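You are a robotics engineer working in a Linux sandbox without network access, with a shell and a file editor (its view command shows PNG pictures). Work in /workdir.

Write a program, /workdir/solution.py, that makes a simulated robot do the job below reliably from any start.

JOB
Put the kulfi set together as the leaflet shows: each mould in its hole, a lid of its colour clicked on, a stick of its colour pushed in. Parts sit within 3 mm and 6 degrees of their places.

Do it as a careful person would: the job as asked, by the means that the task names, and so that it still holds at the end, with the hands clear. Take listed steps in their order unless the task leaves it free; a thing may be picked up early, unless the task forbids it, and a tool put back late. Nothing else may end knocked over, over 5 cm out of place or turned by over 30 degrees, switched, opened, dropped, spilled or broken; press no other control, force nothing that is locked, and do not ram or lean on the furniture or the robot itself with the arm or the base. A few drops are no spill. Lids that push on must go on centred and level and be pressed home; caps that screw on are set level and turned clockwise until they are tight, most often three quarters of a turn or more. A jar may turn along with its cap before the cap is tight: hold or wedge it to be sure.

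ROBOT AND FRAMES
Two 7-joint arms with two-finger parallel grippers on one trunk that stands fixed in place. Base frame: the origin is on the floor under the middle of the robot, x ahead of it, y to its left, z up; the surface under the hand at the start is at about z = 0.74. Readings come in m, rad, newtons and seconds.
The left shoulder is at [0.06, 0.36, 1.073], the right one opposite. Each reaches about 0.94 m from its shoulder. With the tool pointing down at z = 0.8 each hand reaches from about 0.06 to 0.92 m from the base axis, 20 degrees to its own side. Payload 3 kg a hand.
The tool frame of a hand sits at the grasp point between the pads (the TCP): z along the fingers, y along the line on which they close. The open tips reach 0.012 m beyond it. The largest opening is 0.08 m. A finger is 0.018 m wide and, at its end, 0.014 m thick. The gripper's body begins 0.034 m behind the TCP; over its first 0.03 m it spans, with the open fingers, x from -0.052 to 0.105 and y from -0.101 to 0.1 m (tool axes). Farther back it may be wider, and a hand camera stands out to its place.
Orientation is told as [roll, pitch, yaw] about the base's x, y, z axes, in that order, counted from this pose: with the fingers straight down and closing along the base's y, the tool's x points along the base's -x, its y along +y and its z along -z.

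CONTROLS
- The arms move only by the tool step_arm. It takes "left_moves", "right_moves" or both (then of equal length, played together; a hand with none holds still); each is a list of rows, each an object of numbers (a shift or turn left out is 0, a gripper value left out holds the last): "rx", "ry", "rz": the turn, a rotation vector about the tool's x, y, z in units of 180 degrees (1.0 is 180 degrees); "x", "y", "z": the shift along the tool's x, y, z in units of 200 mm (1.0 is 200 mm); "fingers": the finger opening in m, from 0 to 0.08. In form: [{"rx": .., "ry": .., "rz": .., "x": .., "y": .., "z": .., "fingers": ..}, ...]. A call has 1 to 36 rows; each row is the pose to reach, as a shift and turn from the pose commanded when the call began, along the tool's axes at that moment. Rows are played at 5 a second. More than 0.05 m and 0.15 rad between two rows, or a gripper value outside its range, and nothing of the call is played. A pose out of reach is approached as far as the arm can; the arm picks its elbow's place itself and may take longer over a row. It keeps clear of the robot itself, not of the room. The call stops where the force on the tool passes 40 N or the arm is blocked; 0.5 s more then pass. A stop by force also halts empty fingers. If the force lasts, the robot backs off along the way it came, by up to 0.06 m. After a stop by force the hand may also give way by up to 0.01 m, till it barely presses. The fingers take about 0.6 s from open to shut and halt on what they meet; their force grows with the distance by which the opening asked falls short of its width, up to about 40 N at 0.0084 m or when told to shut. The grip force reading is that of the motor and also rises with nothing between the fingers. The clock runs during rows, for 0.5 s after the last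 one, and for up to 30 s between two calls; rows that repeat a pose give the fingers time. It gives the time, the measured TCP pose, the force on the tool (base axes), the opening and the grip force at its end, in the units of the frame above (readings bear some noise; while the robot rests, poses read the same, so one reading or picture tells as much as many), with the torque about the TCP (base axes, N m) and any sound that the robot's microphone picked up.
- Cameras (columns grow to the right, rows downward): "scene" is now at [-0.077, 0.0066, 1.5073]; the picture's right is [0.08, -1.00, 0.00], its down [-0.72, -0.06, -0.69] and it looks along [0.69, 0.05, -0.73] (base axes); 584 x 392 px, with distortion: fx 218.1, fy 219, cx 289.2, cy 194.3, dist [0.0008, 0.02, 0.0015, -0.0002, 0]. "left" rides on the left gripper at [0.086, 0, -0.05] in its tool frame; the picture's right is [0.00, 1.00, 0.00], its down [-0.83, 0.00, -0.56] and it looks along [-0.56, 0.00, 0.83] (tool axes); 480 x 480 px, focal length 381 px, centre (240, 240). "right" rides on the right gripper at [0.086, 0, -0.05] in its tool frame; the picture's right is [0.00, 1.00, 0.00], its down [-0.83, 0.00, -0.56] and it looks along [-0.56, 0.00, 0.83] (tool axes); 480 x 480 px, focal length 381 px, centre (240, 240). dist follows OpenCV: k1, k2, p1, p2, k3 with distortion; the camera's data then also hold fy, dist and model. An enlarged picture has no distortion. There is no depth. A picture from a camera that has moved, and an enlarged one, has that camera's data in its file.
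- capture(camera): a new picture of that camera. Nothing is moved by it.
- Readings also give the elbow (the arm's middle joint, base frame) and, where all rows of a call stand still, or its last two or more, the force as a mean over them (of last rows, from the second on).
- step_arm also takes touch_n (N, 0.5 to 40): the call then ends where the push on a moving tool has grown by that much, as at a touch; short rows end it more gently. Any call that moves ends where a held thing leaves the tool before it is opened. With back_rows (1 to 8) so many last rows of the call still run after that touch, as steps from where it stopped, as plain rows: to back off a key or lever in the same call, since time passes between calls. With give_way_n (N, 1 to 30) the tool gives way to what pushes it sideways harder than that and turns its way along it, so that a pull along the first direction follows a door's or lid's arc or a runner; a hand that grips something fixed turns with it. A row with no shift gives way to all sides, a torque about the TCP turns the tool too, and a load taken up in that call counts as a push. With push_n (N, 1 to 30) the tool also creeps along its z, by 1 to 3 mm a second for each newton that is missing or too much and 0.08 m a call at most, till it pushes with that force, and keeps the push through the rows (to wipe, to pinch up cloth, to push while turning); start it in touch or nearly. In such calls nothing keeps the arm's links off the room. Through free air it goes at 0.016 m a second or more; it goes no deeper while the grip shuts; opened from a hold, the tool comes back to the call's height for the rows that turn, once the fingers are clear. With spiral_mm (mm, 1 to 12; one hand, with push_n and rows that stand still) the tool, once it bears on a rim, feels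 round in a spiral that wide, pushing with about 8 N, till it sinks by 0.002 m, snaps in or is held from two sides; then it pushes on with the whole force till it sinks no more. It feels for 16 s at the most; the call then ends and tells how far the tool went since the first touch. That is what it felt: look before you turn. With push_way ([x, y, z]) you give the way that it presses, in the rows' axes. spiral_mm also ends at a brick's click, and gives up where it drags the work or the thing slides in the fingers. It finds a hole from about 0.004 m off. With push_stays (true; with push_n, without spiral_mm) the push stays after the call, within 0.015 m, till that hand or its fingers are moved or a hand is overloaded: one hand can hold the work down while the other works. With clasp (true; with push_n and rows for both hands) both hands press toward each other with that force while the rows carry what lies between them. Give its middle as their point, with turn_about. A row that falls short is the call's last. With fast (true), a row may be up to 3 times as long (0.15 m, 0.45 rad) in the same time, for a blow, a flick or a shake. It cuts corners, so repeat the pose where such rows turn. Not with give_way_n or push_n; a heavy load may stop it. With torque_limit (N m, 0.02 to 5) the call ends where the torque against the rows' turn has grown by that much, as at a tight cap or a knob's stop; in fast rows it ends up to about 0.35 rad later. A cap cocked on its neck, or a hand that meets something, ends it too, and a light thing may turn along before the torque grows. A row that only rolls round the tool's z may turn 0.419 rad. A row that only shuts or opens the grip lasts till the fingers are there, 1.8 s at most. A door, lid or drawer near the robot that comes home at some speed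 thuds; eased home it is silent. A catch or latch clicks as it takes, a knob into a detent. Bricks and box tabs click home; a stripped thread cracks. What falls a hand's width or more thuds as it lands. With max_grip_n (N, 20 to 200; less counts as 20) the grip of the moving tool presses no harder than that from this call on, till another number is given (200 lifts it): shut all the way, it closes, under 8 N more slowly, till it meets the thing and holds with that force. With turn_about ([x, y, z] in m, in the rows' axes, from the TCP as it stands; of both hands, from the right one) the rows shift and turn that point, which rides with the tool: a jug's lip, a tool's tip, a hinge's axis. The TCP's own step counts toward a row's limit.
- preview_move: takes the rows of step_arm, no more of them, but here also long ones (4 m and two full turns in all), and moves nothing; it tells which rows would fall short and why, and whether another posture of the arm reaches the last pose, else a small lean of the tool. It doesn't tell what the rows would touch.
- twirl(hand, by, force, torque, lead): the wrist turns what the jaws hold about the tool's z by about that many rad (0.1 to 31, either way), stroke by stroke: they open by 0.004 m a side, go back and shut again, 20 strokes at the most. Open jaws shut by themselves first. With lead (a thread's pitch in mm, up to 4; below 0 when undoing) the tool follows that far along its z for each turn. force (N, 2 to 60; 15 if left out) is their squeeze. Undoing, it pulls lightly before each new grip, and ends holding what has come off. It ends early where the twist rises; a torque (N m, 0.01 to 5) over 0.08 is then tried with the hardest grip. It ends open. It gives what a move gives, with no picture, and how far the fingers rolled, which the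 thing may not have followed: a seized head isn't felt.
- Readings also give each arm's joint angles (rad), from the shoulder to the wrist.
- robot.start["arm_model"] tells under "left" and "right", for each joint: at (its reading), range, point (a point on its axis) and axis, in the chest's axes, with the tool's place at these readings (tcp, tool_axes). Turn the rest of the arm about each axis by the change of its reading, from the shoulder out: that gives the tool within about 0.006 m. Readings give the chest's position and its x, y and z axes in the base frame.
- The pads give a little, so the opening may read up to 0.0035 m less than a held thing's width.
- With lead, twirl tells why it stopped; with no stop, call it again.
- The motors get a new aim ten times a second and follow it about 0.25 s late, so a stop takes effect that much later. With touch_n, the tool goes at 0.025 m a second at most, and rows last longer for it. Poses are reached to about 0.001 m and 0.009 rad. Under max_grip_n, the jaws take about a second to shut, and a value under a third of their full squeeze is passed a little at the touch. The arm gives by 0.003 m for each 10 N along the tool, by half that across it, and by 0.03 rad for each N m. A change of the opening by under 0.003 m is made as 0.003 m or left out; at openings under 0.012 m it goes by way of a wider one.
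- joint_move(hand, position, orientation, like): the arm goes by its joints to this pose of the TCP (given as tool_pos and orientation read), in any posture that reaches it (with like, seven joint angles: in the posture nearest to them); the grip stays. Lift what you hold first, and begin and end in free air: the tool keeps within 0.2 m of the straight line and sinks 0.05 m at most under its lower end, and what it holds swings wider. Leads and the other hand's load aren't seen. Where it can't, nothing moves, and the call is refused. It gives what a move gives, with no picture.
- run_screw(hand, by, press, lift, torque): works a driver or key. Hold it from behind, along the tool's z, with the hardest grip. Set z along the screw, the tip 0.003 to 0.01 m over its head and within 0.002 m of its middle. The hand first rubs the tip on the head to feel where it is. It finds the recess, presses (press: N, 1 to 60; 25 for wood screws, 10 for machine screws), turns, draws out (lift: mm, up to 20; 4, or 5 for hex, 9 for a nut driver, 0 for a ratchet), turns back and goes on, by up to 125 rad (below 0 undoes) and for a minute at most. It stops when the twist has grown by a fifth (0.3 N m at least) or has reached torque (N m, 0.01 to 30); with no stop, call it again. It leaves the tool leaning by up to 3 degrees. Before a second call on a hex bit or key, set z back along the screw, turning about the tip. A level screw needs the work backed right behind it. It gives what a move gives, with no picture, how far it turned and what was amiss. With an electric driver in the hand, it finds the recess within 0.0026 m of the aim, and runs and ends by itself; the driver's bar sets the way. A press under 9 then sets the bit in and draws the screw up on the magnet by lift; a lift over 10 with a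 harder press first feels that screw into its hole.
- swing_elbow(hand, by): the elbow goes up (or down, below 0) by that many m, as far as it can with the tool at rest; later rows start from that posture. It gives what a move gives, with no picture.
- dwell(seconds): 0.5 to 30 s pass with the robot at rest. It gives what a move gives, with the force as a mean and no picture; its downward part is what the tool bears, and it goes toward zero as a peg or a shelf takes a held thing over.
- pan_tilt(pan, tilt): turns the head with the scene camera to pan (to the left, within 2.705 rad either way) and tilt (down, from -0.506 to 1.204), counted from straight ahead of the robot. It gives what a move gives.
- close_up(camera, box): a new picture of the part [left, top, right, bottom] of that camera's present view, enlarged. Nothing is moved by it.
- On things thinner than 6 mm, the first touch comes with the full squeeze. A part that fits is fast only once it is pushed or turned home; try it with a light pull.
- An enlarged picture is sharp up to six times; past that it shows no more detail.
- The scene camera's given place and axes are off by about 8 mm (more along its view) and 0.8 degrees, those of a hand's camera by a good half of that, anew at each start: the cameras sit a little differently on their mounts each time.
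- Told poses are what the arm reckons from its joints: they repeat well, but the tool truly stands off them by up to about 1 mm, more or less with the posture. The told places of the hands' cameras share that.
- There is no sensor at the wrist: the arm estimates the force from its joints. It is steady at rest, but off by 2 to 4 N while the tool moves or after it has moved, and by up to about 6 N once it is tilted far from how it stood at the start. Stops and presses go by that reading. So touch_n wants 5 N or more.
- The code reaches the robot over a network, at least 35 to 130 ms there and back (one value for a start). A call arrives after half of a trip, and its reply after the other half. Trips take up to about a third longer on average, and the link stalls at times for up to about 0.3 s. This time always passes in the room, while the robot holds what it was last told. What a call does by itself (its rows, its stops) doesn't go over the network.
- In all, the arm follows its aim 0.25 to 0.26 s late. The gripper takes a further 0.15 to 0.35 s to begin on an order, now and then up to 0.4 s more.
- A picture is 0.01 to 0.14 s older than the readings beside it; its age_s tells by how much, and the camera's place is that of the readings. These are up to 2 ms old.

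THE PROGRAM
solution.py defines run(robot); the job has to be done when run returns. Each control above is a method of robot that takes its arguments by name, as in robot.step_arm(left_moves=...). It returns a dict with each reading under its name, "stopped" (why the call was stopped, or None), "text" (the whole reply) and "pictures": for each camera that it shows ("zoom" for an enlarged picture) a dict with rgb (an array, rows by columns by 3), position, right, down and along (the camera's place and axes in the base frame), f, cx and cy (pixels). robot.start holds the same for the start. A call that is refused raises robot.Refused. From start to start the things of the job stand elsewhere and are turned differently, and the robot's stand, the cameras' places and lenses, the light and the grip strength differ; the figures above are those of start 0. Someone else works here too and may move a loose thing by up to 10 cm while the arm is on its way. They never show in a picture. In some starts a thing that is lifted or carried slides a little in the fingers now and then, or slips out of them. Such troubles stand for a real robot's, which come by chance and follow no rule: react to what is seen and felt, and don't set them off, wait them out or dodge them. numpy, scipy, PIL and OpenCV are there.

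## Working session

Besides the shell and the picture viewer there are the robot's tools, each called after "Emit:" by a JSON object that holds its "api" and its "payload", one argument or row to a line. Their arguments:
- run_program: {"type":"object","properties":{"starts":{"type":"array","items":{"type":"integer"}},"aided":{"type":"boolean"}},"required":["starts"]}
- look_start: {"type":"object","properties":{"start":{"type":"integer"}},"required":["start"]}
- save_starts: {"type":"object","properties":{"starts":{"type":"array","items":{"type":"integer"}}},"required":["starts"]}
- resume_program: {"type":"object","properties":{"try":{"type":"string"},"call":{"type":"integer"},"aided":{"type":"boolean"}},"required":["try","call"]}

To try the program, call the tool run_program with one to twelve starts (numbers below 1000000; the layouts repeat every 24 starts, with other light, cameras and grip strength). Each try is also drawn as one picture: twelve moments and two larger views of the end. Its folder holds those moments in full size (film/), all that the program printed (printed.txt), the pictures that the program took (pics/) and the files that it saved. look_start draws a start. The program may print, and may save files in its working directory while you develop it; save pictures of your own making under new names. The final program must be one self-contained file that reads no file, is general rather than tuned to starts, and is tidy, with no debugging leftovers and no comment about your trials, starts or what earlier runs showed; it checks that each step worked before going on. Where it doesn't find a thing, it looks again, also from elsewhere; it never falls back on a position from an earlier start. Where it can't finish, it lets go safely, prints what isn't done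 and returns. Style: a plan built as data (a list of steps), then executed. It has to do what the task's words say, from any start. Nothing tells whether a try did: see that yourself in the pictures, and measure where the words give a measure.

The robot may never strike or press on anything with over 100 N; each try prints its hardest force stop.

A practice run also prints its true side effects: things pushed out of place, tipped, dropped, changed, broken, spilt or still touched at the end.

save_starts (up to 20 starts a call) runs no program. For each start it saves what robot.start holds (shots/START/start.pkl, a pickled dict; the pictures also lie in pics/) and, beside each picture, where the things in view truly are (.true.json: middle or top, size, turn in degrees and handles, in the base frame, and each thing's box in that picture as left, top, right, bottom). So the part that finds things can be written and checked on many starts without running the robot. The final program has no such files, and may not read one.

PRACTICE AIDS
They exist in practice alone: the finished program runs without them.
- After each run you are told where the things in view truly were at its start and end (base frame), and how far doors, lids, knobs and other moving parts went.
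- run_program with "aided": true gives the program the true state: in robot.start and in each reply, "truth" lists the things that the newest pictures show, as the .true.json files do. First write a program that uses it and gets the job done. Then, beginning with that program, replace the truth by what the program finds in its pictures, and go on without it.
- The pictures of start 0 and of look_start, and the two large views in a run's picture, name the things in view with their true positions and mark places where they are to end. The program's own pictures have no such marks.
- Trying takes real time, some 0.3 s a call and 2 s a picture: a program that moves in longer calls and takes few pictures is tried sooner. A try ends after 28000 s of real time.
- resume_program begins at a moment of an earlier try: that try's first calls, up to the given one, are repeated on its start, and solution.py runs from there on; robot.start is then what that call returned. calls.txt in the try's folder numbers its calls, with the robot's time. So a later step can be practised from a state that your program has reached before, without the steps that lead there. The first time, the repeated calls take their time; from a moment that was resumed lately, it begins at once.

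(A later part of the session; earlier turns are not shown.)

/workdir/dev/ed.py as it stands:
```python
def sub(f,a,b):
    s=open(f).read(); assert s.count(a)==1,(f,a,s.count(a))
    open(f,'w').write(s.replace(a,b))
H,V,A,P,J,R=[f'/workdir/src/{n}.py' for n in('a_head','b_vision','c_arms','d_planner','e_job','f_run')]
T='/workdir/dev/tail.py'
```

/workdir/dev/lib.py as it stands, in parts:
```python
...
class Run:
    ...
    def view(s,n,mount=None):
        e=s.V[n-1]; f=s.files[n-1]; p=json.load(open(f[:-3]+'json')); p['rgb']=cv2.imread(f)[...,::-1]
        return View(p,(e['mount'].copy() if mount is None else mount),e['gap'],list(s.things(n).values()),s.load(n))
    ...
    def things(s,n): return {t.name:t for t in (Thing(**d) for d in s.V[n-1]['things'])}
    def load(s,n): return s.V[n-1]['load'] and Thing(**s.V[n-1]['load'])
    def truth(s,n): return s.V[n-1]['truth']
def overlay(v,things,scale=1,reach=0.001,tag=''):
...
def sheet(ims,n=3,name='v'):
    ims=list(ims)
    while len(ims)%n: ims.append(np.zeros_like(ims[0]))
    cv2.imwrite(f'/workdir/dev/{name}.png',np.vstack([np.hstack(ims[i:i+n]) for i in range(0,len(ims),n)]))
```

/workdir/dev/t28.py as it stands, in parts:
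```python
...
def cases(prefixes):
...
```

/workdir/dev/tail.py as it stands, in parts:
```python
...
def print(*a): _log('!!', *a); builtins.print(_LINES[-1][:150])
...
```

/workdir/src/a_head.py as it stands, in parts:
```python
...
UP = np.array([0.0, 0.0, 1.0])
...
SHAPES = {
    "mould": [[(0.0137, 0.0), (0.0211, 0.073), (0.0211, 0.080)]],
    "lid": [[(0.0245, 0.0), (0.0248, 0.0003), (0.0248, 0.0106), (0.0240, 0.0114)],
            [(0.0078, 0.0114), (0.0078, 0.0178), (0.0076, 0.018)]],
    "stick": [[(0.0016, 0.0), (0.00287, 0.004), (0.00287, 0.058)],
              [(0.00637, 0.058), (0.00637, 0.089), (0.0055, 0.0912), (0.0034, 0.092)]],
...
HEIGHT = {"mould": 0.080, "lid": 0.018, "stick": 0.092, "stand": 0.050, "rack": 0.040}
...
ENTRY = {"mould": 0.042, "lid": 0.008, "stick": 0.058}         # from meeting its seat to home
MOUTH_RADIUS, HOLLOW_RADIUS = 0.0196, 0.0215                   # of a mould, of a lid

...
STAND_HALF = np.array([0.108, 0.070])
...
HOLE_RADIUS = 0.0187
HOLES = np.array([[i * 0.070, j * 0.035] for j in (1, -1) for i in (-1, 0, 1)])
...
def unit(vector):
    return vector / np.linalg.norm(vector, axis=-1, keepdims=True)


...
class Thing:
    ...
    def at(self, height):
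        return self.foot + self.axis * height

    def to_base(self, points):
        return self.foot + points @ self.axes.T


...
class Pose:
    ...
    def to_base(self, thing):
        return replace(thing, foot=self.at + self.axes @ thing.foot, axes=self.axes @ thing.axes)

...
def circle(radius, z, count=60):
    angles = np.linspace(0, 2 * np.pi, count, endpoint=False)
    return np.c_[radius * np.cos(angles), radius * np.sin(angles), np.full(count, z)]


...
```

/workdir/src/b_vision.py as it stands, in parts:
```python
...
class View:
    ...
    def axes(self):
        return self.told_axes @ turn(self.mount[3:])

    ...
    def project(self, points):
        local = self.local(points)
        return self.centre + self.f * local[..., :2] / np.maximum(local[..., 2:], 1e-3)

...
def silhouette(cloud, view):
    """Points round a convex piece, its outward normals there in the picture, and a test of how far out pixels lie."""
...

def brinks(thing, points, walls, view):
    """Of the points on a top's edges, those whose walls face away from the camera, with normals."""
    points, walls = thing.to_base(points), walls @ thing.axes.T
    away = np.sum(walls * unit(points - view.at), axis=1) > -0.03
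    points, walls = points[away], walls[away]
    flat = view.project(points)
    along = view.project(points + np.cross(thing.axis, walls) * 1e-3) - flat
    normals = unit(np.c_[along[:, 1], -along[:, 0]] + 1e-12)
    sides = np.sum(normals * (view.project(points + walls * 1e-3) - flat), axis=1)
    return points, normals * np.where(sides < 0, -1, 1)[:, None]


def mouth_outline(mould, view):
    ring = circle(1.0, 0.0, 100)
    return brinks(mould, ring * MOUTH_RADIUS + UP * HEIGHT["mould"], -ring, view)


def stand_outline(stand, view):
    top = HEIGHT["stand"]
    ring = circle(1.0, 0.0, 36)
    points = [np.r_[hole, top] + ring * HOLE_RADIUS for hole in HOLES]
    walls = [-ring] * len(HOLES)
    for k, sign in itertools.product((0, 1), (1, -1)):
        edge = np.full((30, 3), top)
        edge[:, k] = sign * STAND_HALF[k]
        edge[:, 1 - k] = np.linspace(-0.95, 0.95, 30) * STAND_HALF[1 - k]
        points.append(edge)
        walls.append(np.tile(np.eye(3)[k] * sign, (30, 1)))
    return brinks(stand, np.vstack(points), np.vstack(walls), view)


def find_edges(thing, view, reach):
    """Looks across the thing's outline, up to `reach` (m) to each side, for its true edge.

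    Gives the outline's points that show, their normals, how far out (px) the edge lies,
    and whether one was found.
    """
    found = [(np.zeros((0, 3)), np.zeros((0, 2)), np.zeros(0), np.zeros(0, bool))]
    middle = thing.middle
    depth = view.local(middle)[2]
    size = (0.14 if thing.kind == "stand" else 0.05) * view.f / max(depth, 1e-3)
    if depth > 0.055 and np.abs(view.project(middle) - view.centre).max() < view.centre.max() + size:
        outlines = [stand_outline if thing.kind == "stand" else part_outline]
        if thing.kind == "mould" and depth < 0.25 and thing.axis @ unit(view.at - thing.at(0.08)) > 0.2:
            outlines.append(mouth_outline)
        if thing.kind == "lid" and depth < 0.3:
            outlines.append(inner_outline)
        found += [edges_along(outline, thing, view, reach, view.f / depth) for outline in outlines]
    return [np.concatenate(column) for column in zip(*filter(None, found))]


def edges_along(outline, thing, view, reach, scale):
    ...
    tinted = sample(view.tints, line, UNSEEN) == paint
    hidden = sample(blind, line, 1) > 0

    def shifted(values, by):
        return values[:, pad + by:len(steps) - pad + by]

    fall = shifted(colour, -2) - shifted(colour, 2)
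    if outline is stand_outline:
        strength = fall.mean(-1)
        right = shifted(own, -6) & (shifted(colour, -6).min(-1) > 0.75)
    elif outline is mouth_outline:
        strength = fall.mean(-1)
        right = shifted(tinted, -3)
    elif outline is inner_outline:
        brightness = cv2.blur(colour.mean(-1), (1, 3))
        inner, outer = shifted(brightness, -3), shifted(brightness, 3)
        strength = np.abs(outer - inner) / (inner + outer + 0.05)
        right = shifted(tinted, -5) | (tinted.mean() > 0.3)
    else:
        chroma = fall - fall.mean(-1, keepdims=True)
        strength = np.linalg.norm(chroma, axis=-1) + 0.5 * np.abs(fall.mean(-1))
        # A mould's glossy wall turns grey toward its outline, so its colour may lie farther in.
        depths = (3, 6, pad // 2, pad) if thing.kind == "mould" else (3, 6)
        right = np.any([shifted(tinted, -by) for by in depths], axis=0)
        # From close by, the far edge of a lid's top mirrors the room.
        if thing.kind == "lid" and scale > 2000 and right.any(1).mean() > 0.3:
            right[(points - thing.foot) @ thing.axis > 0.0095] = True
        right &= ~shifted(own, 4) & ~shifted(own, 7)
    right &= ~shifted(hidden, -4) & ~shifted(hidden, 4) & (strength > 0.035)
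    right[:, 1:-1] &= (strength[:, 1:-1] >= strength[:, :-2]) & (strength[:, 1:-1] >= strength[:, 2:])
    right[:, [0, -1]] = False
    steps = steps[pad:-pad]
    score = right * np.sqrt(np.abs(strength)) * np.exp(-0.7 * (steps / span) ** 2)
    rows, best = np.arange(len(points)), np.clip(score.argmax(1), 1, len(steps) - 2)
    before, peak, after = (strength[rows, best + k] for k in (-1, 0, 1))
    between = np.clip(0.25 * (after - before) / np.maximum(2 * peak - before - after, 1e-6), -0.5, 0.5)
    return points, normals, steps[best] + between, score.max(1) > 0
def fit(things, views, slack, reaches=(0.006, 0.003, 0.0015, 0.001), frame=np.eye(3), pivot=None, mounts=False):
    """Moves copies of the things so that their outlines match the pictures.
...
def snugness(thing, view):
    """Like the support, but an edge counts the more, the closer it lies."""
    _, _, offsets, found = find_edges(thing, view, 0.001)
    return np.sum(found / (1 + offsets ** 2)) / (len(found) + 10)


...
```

View /workdir/dev/v.png

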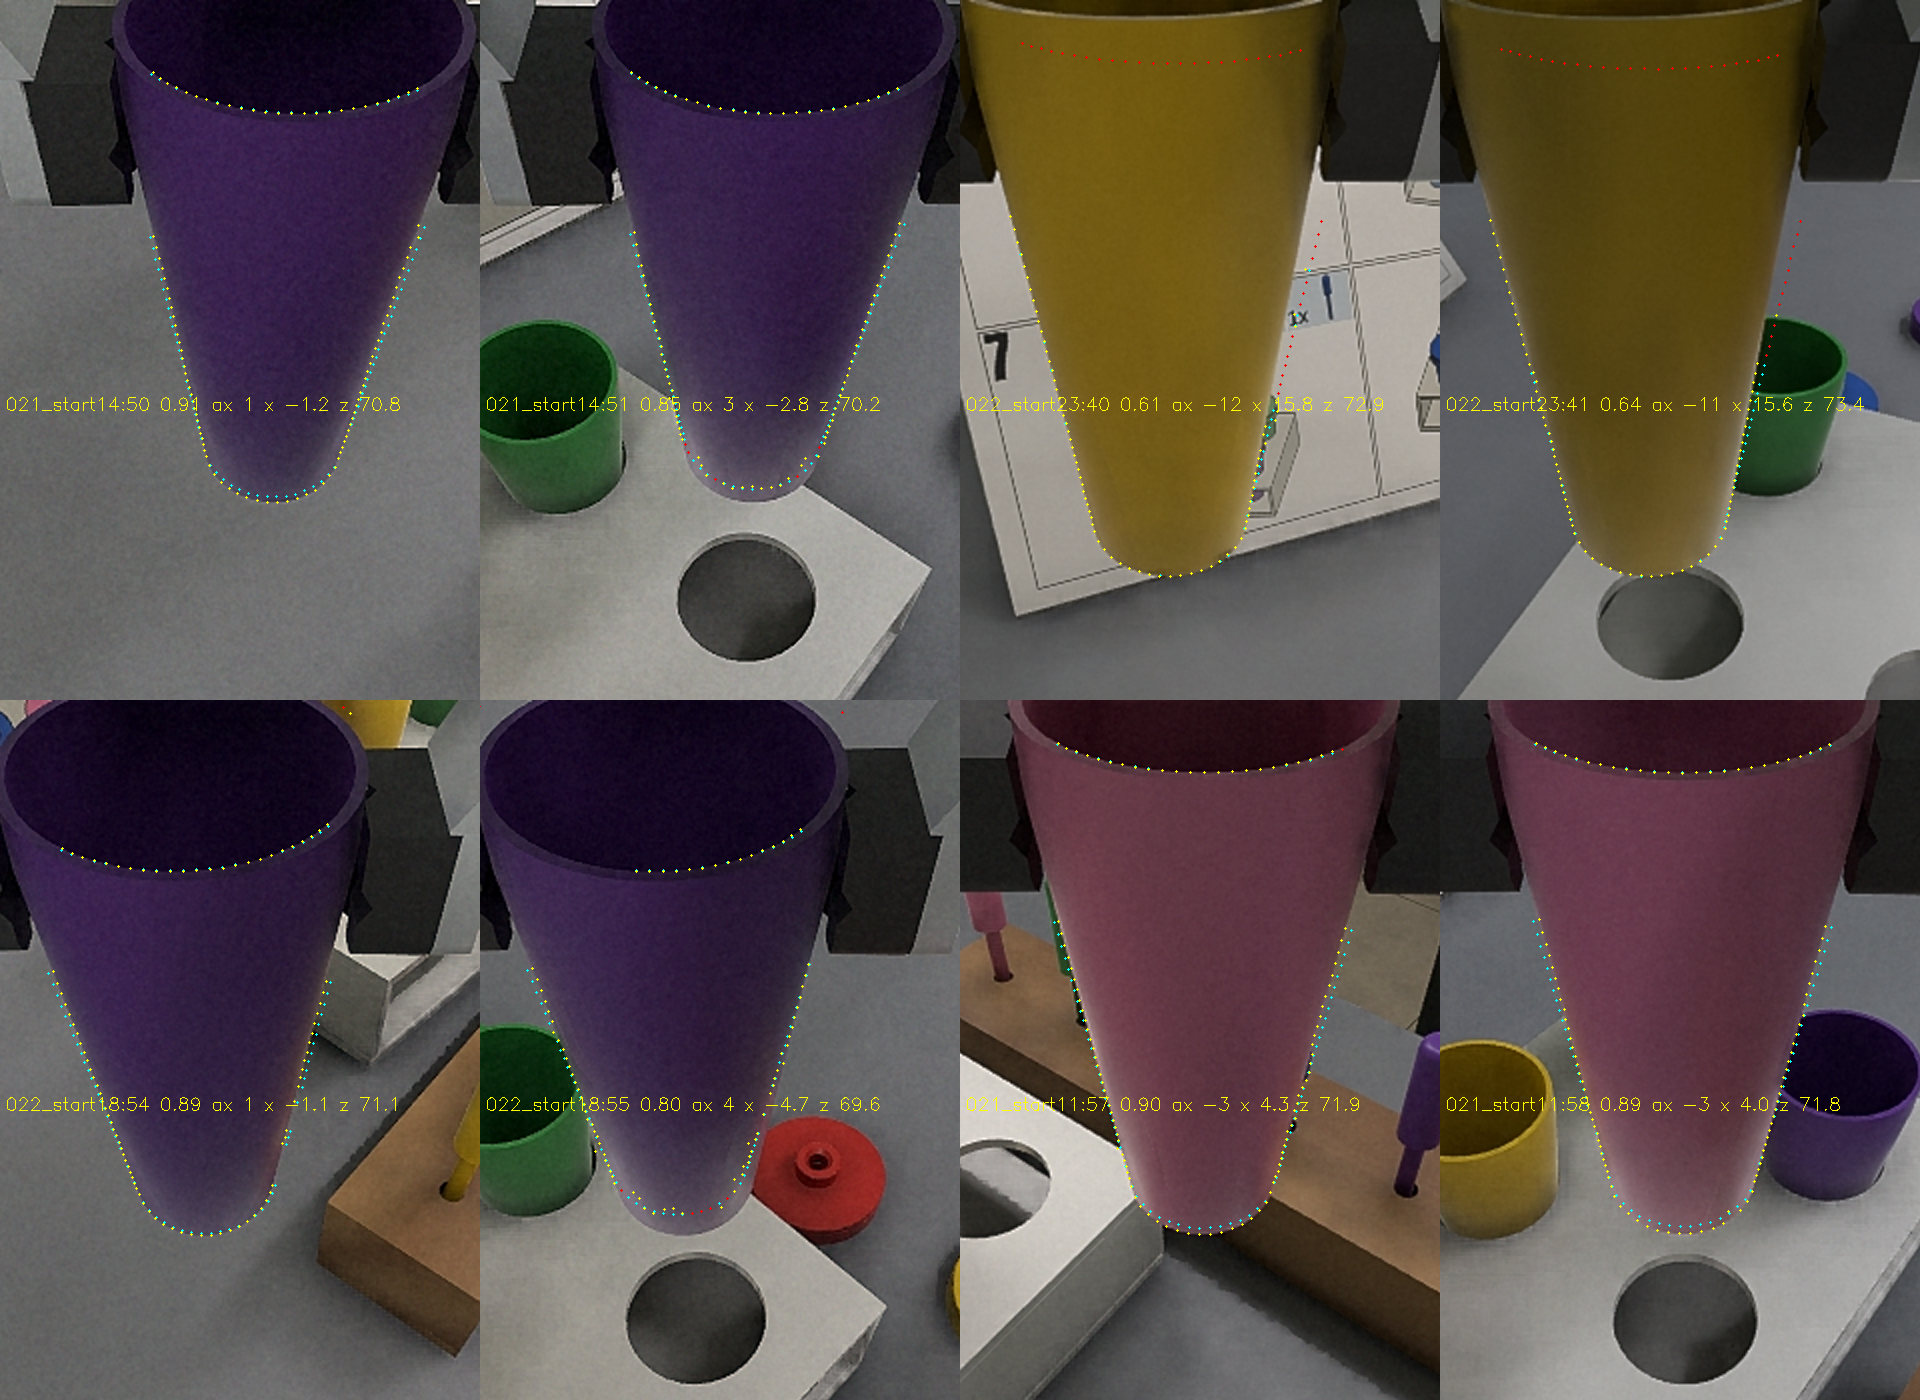

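```bash
cd /workdir; cat > /tmp/e.py <<'E'
exec(open('/workdir/dev/ed.py').read())
sub(V,'''        # A mould's glossy wall turns grey toward its outline, so its colour may lie farther in.
        depths = (3, 6, pad // 2, pad) if thing.kind == "mould" else (3, 6)
        right = np.any([shifted(tinted, -by) for by in depths], axis=0)
        # From close by, the far edge of a lid's top mirrors the room.
        if thing.kind == "lid" and scale > 2000 and right.any(1).mean() > 0.3:
            right[(points - thing.foot) @ thing.axis > 0.0095] = True
''','''        # A mould's glossy wall turns grey toward its outline, so its colour may lie farther in.
        depths = (3, 6, pad // 2, pad) if thing.kind == "mould" else (3, 6)
        right = np.any([shifted(tinted, -by) for by in depths], axis=0)
        # From close by, a lid's top and the end of a mould may mirror the room altogether.
        if thing.kind != "stick" and scale > 2000 and right.any(1).mean() > 0.3:
            level = (points - thing.foot) @ thing.axis
            right[level > 0.0095 if thing.kind == "lid" else level < 0.02] = True
''')
E
python /tmp/e.py; cat > dev/t32.py <<'E'
exec(open('/workdir/dev/lib.py').read())
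W=[]
for d in sorted(glob.glob('/workdir/runs/02[12]*')):
    name=os.path.basename(d); r=Run(name); k=0
    for n in range(3,len(r.V)-1):
        L=r.load(n)
        if not L or L.kind!='mould' or r.load(n-1) or not r.load(n+1): continue
        k+=1
        if k%2==int(sys.argv[1]): v=r.view(n); W.append((v,v.held))
print(len(W))
def setp(p):
    global MOUTH_RADIUS
    r0,r1,r2,R,mr=np.array(p)*1e-3
    SHAPES['mould']=[[(r0,0),(r1,0.004),(r2,0.05),(R,0.080)]]; MOUTH_RADIUS=mr
def cost(p,show=False):
    setp(p); tot=[]; E=[]
    for v,t in W:
        across=v.tool.axes[:,1]; frame=np.array([np.cross(across,t.axis),across,t.axis]).T; pivot=(v.tool.at-t.foot)@t.axis
        s=fit([t],[v],[0,0.002,0.005,0.03,0.2,0],(0.002,0.001,0.001),frame,pivot)[0]; v.held=s
        P,n,o,ok=find_edges(s,v,0.001); tot.append(np.mean(np.log1p((o[ok]/0.7)**2))); E.append((snugness(s,v),np.degrees(s.lean),(s.foot-t.foot)[2]*1e3))
    if show: print(np.mean(E,0),np.std(E,0))
    return np.mean(tot)
p=np.array([13.7,14.1,18.77,21.1,19.6]); best=cost(p,1); print(best)
for step in (0.4,0.2,0.1):
    for it in range(2):
        for k in range(0,3):
            for sg in(1,-1):
                q=p.copy(); q[k]+=sg*step
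                c=cost(q)
                if c<best: best,p=c,q; break
    print(step,best,p.tolist(),flush=True)
cost(p,1)
E
python dev/t32.py 0 > /tmp/o1 & python dev/t32.py 1 > /tmp/o2; wait; cat /tmp/o1 /tmp/o2
```

```text
39
[0.51 0.9  0.39] [0.03 0.46 0.69]
1.0889370846041766
0.4 0.444578188202896 [14.5, 14.1, 18.37, 21.1, 19.6]
0.2 0.444578188202896 [14.5, 14.1, 18.37, 21.1, 19.6]
0.1 0.44232650460606776 [14.4, 14.1, 18.37, 21.1, 19.6]
[0.7  3.15 1.31] [0.05 0.78 1.31]
40
[0.52 1.03 0.16] [0.05 0.68 0.98]
1.0098131931097134
0.4 0.49080448002021626 [14.5, 14.1, 18.37, 21.1, 19.6]
0.2 0.49080448002021626 [14.5, 14.1, 18.37, 21.1, 19.6]
0.1 0.49080448002021626 [14.5, 14.1, 18.37, 21.1, 19.6]
[0.67 3.42 0.81] [0.09 1.26 2.02]
```

```bash
cd /workdir; sed -i 's/\[0,0.002,0.005,0.03,0.2,0\]/[0.0005,0.002,0.005,0.03,0.002,0]/; s/p=np.array(\[13.7,14.1,18.77,21.1,19.6\])/p=np.array([13.7,14.1,18.35,21.1,19.6])/; s/for k in range(0,3)/for k in (0,1,2,4)/; s/for step in (0.4,0.2,0.1)/for step in (0.3,0.15)/' dev/t32.py;  python dev/t32.py 0 > /tmp/o1 & python dev/t32.py 1 > /tmp/o2; wait; cat /tmp/o1 /tmp/o2
```

```text
39
[ 0.7   0.21 -0.39] [0.05 0.11 0.19]
0.4954631166625646
0.3 0.20343550315279157 [13.399999999999999, 13.499999999999998, 18.05, 21.1, 19.0]
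0.15 0.1776242961252048 [13.249999999999998, 13.499999999999998, 18.05, 21.1, 18.85]
[ 0.84  0.2  -0.58] [0.03 0.12 0.15]
40
[ 0.7   0.21 -0.25] [0.07 0.13 0.51]
0.504825045395576
0.3 0.22132239591354702 [13.399999999999999, 13.499999999999998, 18.05, 21.1, 19.0]
0.15 0.19749686278196688 [13.249999999999998, 13.499999999999998, 18.05, 21.1, 18.85]
[ 0.83  0.22 -0.58] [0.03 0.13 0.33]
```

```bash
cd /workdir; sed -i 's/"mould": \[\[(0.0137, 0.0), (0.0211, 0.073), (0.0211, 0.080)\]\],/"mould": [[(0.0132, 0.0), (0.0211, 0.080)]],/; s/HOLLOW_RADIUS = 0.0196, 0.0215/HOLLOW_RADIUS = 0.0190, 0.0215/' src/a_head.py; cat > dev/t22.py <<'E'
exec(open('/workdir/dev/lib.py').read())
ims=[]
for a in sys.argv[1:]:
    run,n=a.split(':'); r=Run(run); n=int(n); v=r.view(n); T=r.things(n); L=r.load(n)
    b=T[L.colour+(' mould' if L.kind=='lid' else ' lid')]
    s=fit([b],[v],close_by)[0]; K=4
    im=overlay(v,[s],K,tag='')
    P,nn,o,ok=find_edges(s,v,0.001)
    for p in (v.project(P)+nn*o[:,None])[ok]:
        q=(479-p+0.5)*K-0.5; cv2.circle(im,tuple(np.int32(np.round(q))),1,(0,255,255),-1)
    c=(479-v.project(s.at(HEIGHT[s.kind]-0.01)))*K; x=int(np.clip(c[0]-280,0,480*K-560)); y=int(np.clip(c[1]-280,0,480*K-560))
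    im=im[y:y+560,x:x+560].copy(); cv2.putText(im,a+' %.2f snug %.2f dz %.1f'%(s.support,snugness(s,v),(s.foot-b.foot)[2]*1e3),(5,550),0,0.6,(0,255,255),1); ims.append(im)
sheet(ims,3)
E
python dev/t22.py 019_start8:87 021_start12:113 021_start17:99 021_start14:72 022_start18:90 022_start19:83
```

```text
(no output)
```

View /workdir/dev/v.png

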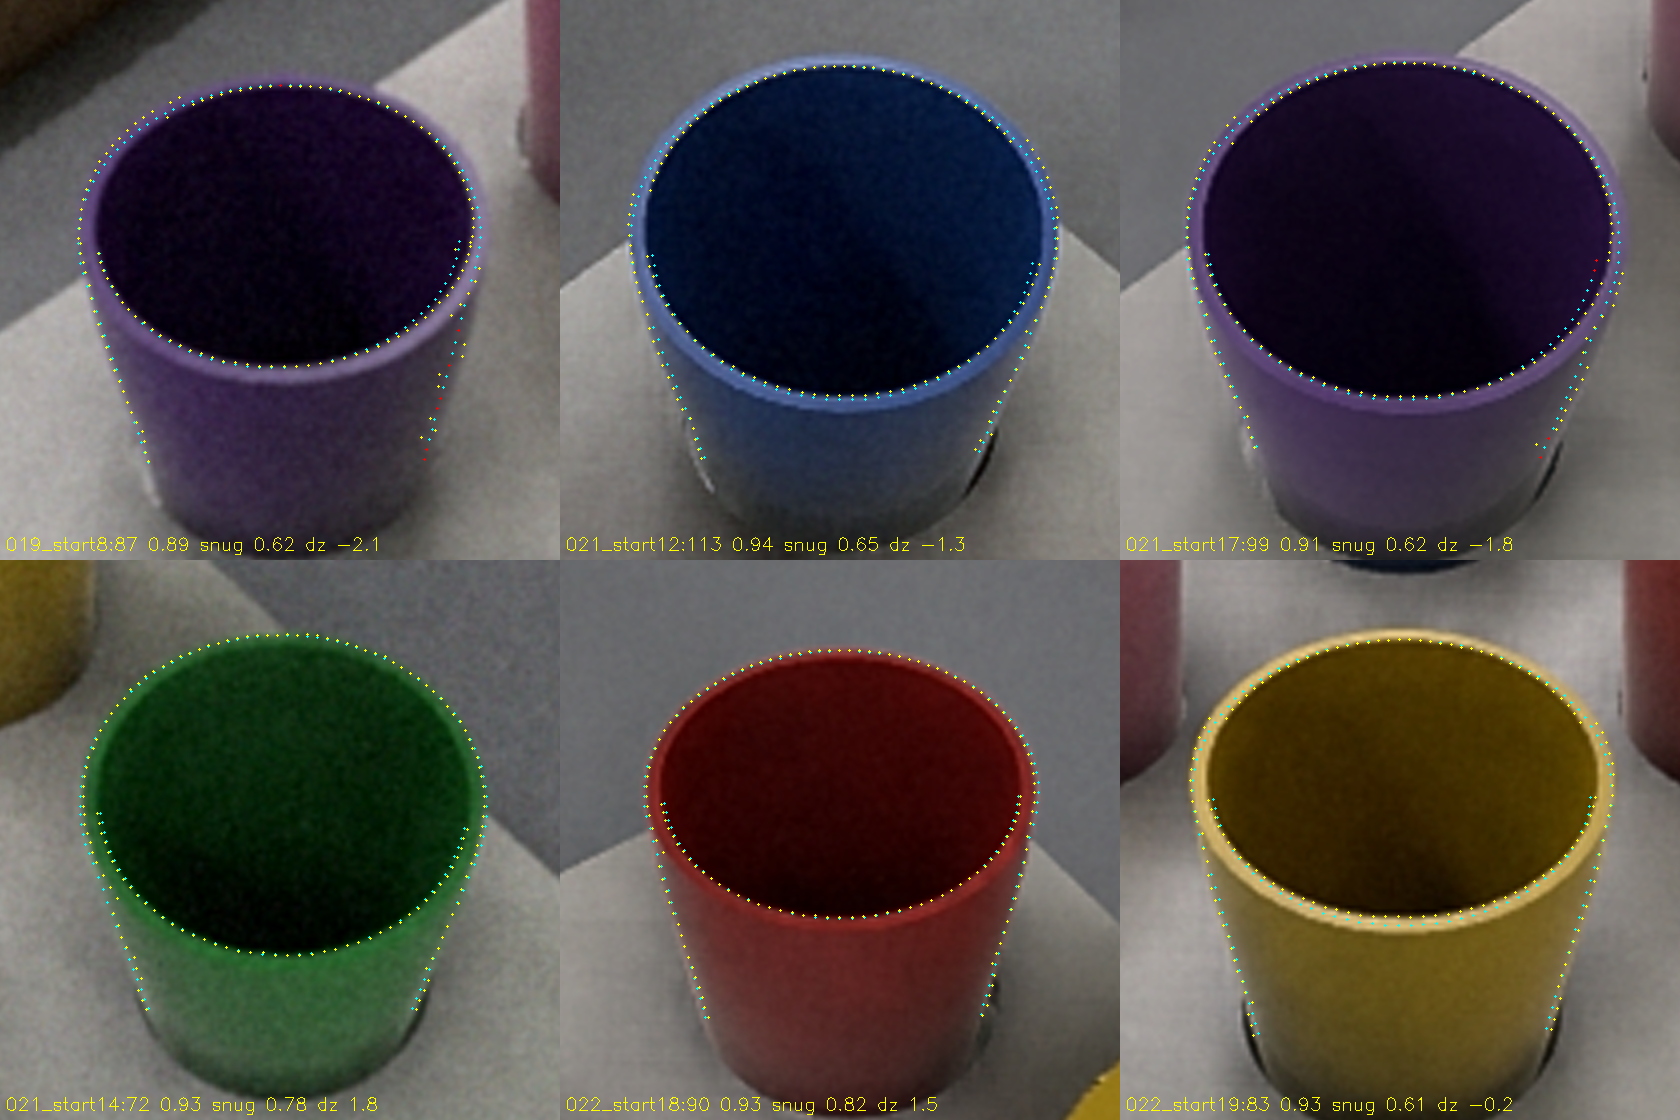

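```bash
cd /workdir; cat > /tmp/e.py <<'E'
exec(open('/workdir/dev/ed.py').read())
s=open(V).read()
a=s.index('def brinks'); b=s.index('def find_edges')
s=s[:a]+'''def mouth_outline(mould, view):
    return silhouette(mould.to_base(circle(MOUTH_RADIUS, HEIGHT["mould"])), view)[:2]


def stand_outline(stand, view):
    """Points on those edges of the stand's top whose walls face away from the camera, with normals."""
    top = HEIGHT["stand"]
    ring = circle(1.0, 0.0, 36)
    points = [np.r_[hole, top] + ring * HOLE_RADIUS for hole in HOLES]
    walls = [-ring] * len(HOLES)
    for k, sign in itertools.product((0, 1), (1, -1)):
        edge = np.full((30, 3), top)
        edge[:, k] = sign * STAND_HALF[k]
        edge[:, 1 - k] = np.linspace(-0.95, 0.95, 30) * STAND_HALF[1 - k]
        points.append(edge)
        walls.append(np.tile(np.eye(3)[k] * sign, (30, 1)))
    points, walls = stand.to_base(np.vstack(points)), np.vstack(walls) @ stand.axes.T
    away = np.sum(walls * unit(points - view.at), axis=1) > -0.03
    points, walls = points[away], walls[away]
    flat = view.project(points)
    along = view.project(points + np.cross(stand.axis, walls) * 1e-3) - flat
    normals = unit(np.c_[along[:, 1], -along[:, 0]] + 1e-12)
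    sides = np.sum(normals * (view.project(points + walls * 1e-3) - flat), axis=1)
    return points, normals * np.where(sides < 0, -1, 1)[:, None]


'''+s[b:]
open(V,'w').write(s)
sub(V,'''        strength = fall.mean(-1)
        right = shifted(tinted, -3)
    elif outline is inner_outline:
        brightness = cv2.blur(colour.mean(-1), (1, 3))
        inner, outer = shifted(brightness, -3), shifted(brightness, 3)
        strength = np.abs(outer - inner) / (inner + outer + 0.05)
        right = shifted(tinted, -5) | (tinted.mean() > 0.3)
''','''        brightness = cv2.blur(colour.mean(-1), (1, 3))
        inner, outer = shifted(brightness, -2), shifted(brightness, 2)
        strength = (outer - inner) / (inner + outer + 0.3)
        right = shifted(tinted, 2) | shifted(tinted, -3)
    elif outline is inner_outline:
        brightness = cv2.blur(colour.mean(-1), (1, 3))
        inner, outer = shifted(brightness, -3), shifted(brightness, 3)
        strength = np.abs(outer - inner) / (inner + outer + 0.05)
        right = shifted(tinted, -5) | (tinted.mean() > 0.3)
''')
sub(H,'HOLLOW_RADIUS = 0.0190,','HOLLOW_RADIUS = 0.0194,')
E
python /tmp/e.py; cat > dev/t33.py <<'E'
exec(open('/workdir/dev/t28.py').read().split("if __name__")[0])
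C=list(cases(['019','021','022']))
def seat_stats(tag):
    E=[];D=[];S=[]
    for name,n,r,L,m,u,v in C:
        s=fit([m],[v],close_by)[0]; b=r.truth(n+1).get(m.name)
        hd=unit(-v.tool.axes[:,0]*[1,1,0]); F=np.array([hd,np.cross(UP,hd),UP])
        D.append((s.foot-m.foot)[2]*1e3); S.append((s.support,snugness(s,v)))
        if abs(D[-1])>1.6: print('    ',name,n+1,'dz %.1f'%D[-1],S[-1])
    D=np.array(D); print(tag,'dz mean %.2f std %.2f'%(D.mean(),D.std()),'sup/snug',np.mean(S,0)*100,np.min(S,0)*100,flush=True)
for R,M in eval(sys.argv[1]):
    SHAPES['mould']=[[(0.0132,0),(R*1e-3,0.08)]]; MOUTH_RADIUS=M*1e-3; seat_stats((R,M))
E
python dev/t33.py "[(21.1,19.2),(21.1,19.5),(21.1,19.7)]" > /tmp/o1 & python dev/t33.py "[(21.3,19.3),(21.3,19.6),(20.9,19.4)]" > /tmp/o2; wait; cat /tmp/o1 /tmp/o2; python dev/t22.py 019_start8:87 021_start12:113 021_start17:99 021_start14:72 022_start18:90 022_start19:83
```

```text
     019_start10 99 dz 2.0 (np.float64(0.9541284403669725), np.float64(0.8073247176424242))
     019_start10 106 dz 1.9 (np.float64(0.9495412844036697), np.float64(0.8785746422615802))
     019_start10 139 dz 2.2 (np.float64(0.9541284403669725), np.float64(0.8628052676995129))
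     019_start10 146 dz 2.0 (np.float64(0.9541284403669725), np.float64(0.8554812398717614))
     019_start6 79 dz 1.8 (np.float64(0.9537037037037037), np.float64(0.8281813969556516))
     019_start6 100 dz 1.7 (np.float64(0.9514563106796117), np.float64(0.8716915548748708))
     019_start7 66 dz 1.8 (np.float64(0.9514563106796117), np.float64(0.8260321468143479))
     019_start7 73 dz 2.4 (np.float64(0.9530516431924883), np.float64(0.8276366632979674))
     019_start7 82 dz 2.0 (np.float64(0.954337899543379), np.float64(0.7897674922456039))
     019_start7 89 dz 1.7 (np.float64(0.9547511312217195), np.float64(0.8212307046646931))
     019_start7 96 dz 2.1 (np.float64(0.9466666666666667), np.float64(0.8521623141679138))
     019_start7 103 dz 2.0 (np.float64(0.9553571428571429), np.float64(0.8008105246084855))
     019_start8 66 dz 1.8 (np.float64(0.9547511312217195), np.float64(0.8169845783620902))
     019_start8 73 dz 1.6 (np.float64(0.946236559139785), np.float64(0.8339713197738702))
     019_start8 80 dz 2.0 (np.float64(0.9532710280373832), np.float64(0.8280514301155283))
     019_start8 97 dz 2.4 (np.float64(0.9545454545454546), np.float64(0.8399283333414342))
     019_start8 104 dz 1.9 (np.float64(0.9551569506726457), np.float64(0.8137288453829418))
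     021_start11 99 dz 2.0 (np.float64(0.9534883720930233), np.float64(0.8276403677459315))
     021_start11 106 dz 1.7 (np.float64(0.9516908212560387), np.float64(0.8204278429725788))
     021_start11 120 dz 1.8 (np.float64(0.9476439790575916), np.float64(0.859499347549774))
     021_start11 128 dz 1.9 (np.float64(0.9532710280373832), np.float64(0.8054683239779946))
     021_start12 78 dz 1.7 (np.float64(0.9563318777292577), np.float64(0.790633672722576))
     021_start12 85 dz 2.1 (np.float64(0.9557522123893806), np.float64(0.8367008298725968))
     021_start12 99 dz 2.1 (np.float64(0.9434782608695652), np.float64(0.8142677838398144))
     021_start12 113 dz 1.8 (np.float64(0.956140350877193), np.float64(0.849270430914638))
     021_start13 78 dz 2.1 (np.float64(0.9541284403669725), np.float64(0.8191350025899253))
     021_start13 85 dz 1.9 (np.float64(0.9574468085106383), np.float64(0.8047988509349019))
     021_start13 92 dz 1.8 (np.float64(0.95260663507109), np.float64(0.8147484080472726))
     021_start13 99 dz 1.9 (np.float64(0.9539170506912442), np.float64(0.8087451590387172))
     021_start13 106 dz 2.1 (np.float64(0.9539170506912442), np.float64(0.801210029649697))
     021_start13 113 dz 1.8 (np.float64(0.9541284403669725), np.float64(0.7972585996513865))
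     021_start14 72 dz 1.6 (np.float64(0.9534883720930233), np.float64(0.8158590555510306))
     021_start14 79 dz 2.1 (np.float64(0.9532710280373832), np.float64(0.8208077185782278))
     021_start14 86 dz 1.8 (np.float64(0.95260663507109), np.float64(0.825740985366263))
     021_start14 100 dz 1.9 (np.float64(0.9402985074626866), np.float64(0.8470487984611674))
     021_start15 94 dz 2.2 (np.float64(0.9523809523809523), np.float64(0.8201710772483453))
     021_start15 101 dz 2.1 (np.float64(0.9521531100478469), np.float64(0.8273138531098077))
     021_start15 108 dz 2.1 (np.float64(0.9523809523809523), np.float64(0.8261227822325651))
     021_start15 115 dz 1.7 (np.float64(0.9528301886792453), np.float64(0.8088653337443179))
     021_start15 122 dz 2.3 (np.float64(0.9532710280373832), np.float64(0.792627223281279))
     021_start15 129 dz 2.0 (np.float64(0.9530516431924883), np.float64(0.7929419831110079))
     021_start16 100 dz 2.0 (np.float64(0.9514563106796117), np.float64(0.8180962029886484))
     021_start16 107 dz 1.8 (np.float64(0.9516908212560387), np.float64(0.8526520019216102))
     021_start17 78 dz 2.0 (np.float64(0.954954954954955), np.float64(0.8108898775619487))
     021_start17 85 dz 1.9 (np.float64(0.954337899543379), np.float64(0.8070884506205922))
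     021_start17 92 dz 1.7 (np.float64(0.9528301886792453), np.float64(0.8173625863406588))
     021_start17 99 dz 1.9 (np.float64(0.9434782608695652), np.float64(0.8520309960756434))
     021_start17 109 dz 2.2 (np.float64(0.9551569506726457), np.float64(0.7987095617500997))
     021_start17 116 dz 1.8 (np.float64(0.9553571428571429), np.float64(0.8119574708466976))
     022_start16 110 dz 1.9 (np.float64(0.9532710280373832), np.float64(0.8251061870209929))
     022_start16 117 dz 2.1 (np.float64(0.9528301886792453), np.float64(0.8391477518118152))
     022_start16 124 dz 1.7 (np.float64(0.9484536082474226), np.float64(0.8222367345115877))
     022_start16 131 dz 1.8 (np.float64(0.9534883720930233), np.float64(0.825078271893875))
     022_start16 138 dz 2.1 (np.float64(0.9528301886792453), np.float64(0.8272486139827606))
     022_start18 76 dz 1.9 (np.float64(0.9523809523809523), np.float64(0.8323113077131776))
     022_start18 104 dz 1.9 (np.float64(0.9523809523809523), np.float64(0.8321979566107275))
     022_start18 111 dz 1.9 (np.float64(0.9551569506726457), np.float64(0.8156428523010097))
     022_start19 76 dz 2.2 (np.float64(0.9555555555555556), np.float64(0.8114887773173318))
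     022_start19 83 dz 1.8 (np.float64(0.9528301886792453), np.float64(0.8588983270643911))
     022_start19 90 dz 2.1 (np.float64(0.954954954954955), np.float64(0.810631551754214))
     022_start19 104 dz 2.1 (np.float64(0.9383259911894273), np.float64(0.8626187989736753))
     022_start19 111 dz 1.7 (np.float64(0.9541284403669725), np.float64(0.880158916118511))
     022_start20 92 dz 1.8 (np.float64(0.9534883720930233), np.float64(0.8176629709055946))
     022_start20 99 dz 2.1 (np.float64(0.9532710280373832), np.float64(0.826657616976616))
     022_start20 106 dz 1.9 (np.float64(0.9521531100478469), np.float64(0.8277948282440709))
     022_start20 113 dz 1.7 (np.float64(0.9534883720930233), np.float64(0.8181465101660109))
     022_start20 120 dz 2.2 (np.float64(0.9534883720930233), np.float64(0.8110665799703376))
     022_start22 98 dz 1.9 (np.float64(0.9541284403669725), np.float64(0.8196176745997465))
     022_start22 105 dz 2.2 (np.float64(0.9541284403669725), np.float64(0.7977863833663825))
     022_start22 112 dz 1.9 (np.float64(0.95), np.float64(0.7939457215625357))
     022_start22 121 dz 1.9 (np.float64(0.9534883720930233), np.float64(0.8311244261843801))
     022_start22 128 dz 2.3 (np.float64(0.9409090909090909), np.float64(0.8512219394518057))
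     022_start23 76 dz 1.7 (np.float64(0.9551569506726457), np.float64(0.8114397010658174))
     022_start23 97 dz 1.9 (np.float64(0.9570815450643777), np.float64(0.7970503364373457))
     022_start23 116 dz 2.4 (np.float64(0.9570815450643777), np.float64(0.7889599035417192))
     022_start23 125 dz 1.6 (np.float64(0.9553571428571429), np.float64(0.8092187514750767))
(21.1, 19.2) dz mean 1.72 std 0.39 sup/snug [95.2 82.1] [91.5 77.8]
(21.1, 19.5) dz mean 0.67 std 0.36 sup/snug [95.3 88.3] [92.  72.5]
(21.1, 19.7) dz mean -0.06 std 0.37 sup/snug [95.2 85.5] [92. 65.]
     019_start7 73 dz 1.8 (np.float64(0.9530516431924883), np.float64(0.7877911121988684))
     021_start15 122 dz 1.7 (np.float64(0.9532710280373832), np.float64(0.7731805576574232))
     022_start23 116 dz 1.8 (np.float64(0.9570815450643777), np.float64(0.752962647544321))
(21.3, 19.3) dz mean 0.94 std 0.43 sup/snug [95.2 79.3] [91.5 73.2]
(21.3, 19.6) dz mean -0.13 std 0.37 sup/snug [95.2 87.7] [91.5 75. ]
     019_start1 73 dz 1.9 (np.float64(0.9576271186440678), np.float64(0.9464811114729631))
     019_start1 80 dz 1.7 (np.float64(0.9588477366255144), np.float64(0.9448902758187167))
     019_start10 139 dz 1.8 (np.float64(0.9541284403669725), np.float64(0.825601772196837))
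     019_start7 73 dz 2.1 (np.float64(0.9532710280373832), np.float64(0.8537759310886844))
     019_start7 82 dz 1.8 (np.float64(0.954337899543379), np.float64(0.8760975207514256))
     019_start7 96 dz 1.7 (np.float64(0.9511111111111111), np.float64(0.815329410124734))
     019_start7 103 dz 1.8 (np.float64(0.9553571428571429), np.float64(0.9059560261425367))
     019_start8 97 dz 2.1 (np.float64(0.954337899543379), np.float64(0.8565212798025625))
     021_start11 99 dz 1.8 (np.float64(0.9532710280373832), np.float64(0.8967904201339836))
     021_start11 128 dz 1.6 (np.float64(0.9532710280373832), np.float64(0.9000701995921977))
     021_start12 85 dz 1.9 (np.float64(0.9557522123893806), np.float64(0.8926958146560057))
     021_start12 99 dz 1.8 (np.float64(0.9478260869565217), np.float64(0.8991789452218206))
     021_start13 78 dz 1.8 (np.float64(0.9541284403669725), np.float64(0.9061702567980346))
     021_start13 85 dz 2.6 (np.float64(0.9576271186440678), np.float64(0.9500495354869167))
     021_start13 99 dz 1.7 (np.float64(0.9539170506912442), np.float64(0.9029738997314269))
     021_start13 106 dz 1.7 (np.float64(0.9541284403669725), np.float64(0.8823489581660303))
     021_start14 79 dz 1.8 (np.float64(0.9528301886792453), np.float64(0.8834762303811978))
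     021_start15 94 dz 2.1 (np.float64(0.95260663507109), np.float64(0.8968918593340082))
     021_start15 101 dz 1.9 (np.float64(0.9521531100478469), np.float64(0.9085903516141192))
     021_start15 108 dz 1.9 (np.float64(0.9523809523809523), np.float64(0.9044289675189376))
     021_start15 122 dz 1.9 (np.float64(0.9530516431924883), np.float64(0.8733404063292468))
     021_start15 129 dz 1.8 (np.float64(0.9528301886792453), np.float64(0.8963632324576329))
     021_start16 100 dz 1.6 (np.float64(0.9514563106796117), np.float64(0.8764799761025068))
     021_start17 78 dz 1.8 (np.float64(0.954954954954955), np.float64(0.9116048703813313))
     021_start17 85 dz 1.7 (np.float64(0.9545454545454546), np.float64(0.8895134754587568))
     021_start17 109 dz 1.9 (np.float64(0.9551569506726457), np.float64(0.8623001259647752))
     022_start16 110 dz 1.7 (np.float64(0.9530516431924883), np.float64(0.8965841957648633))
     022_start16 117 dz 1.9 (np.float64(0.9528301886792453), np.float64(0.8961231279561532))
     022_start16 138 dz 1.9 (np.float64(0.9528301886792453), np.float64(0.8760671501039553))
     022_start18 111 dz 1.7 (np.float64(0.9551569506726457), np.float64(0.9085831468014921))
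     022_start19 76 dz 2.0 (np.float64(0.9553571428571429), np.float64(0.9011328165649396))
     022_start19 90 dz 1.8 (np.float64(0.954954954954955), np.float64(0.9024369171777039))
     022_start19 104 dz 1.8 (np.float64(0.9424778761061947), np.float64(0.8362446275406643))
     022_start20 99 dz 1.8 (np.float64(0.9530516431924883), np.float64(0.8965083068586374))
     022_start20 120 dz 1.9 (np.float64(0.9532710280373832), np.float64(0.8719578615626217))
     022_start22 98 dz 1.8 (np.float64(0.954337899543379), np.float64(0.9030374924042144))
     022_start22 105 dz 2.0 (np.float64(0.9541284403669725), np.float64(0.9038340613332383))
     022_start22 112 dz 1.8 (np.float64(0.9545454545454546), np.float64(0.8973447977659044))
     022_start22 121 dz 1.7 (np.float64(0.9537037037037037), np.float64(0.890864929339064))
     022_start22 128 dz 2.1 (np.float64(0.9406392694063926), np.float64(0.8828375846226562))
     022_start23 97 dz 1.6 (np.float64(0.9572649572649573), np.float64(0.9061710774432234))
     022_start23 116 dz 2.1 (np.float64(0.9572649572649573), np.float64(0.882490549040141))
(20.9, 19.4) dz mean 1.48 std 0.39 sup/snug [95.3 87.8] [91.5 69.5]
```

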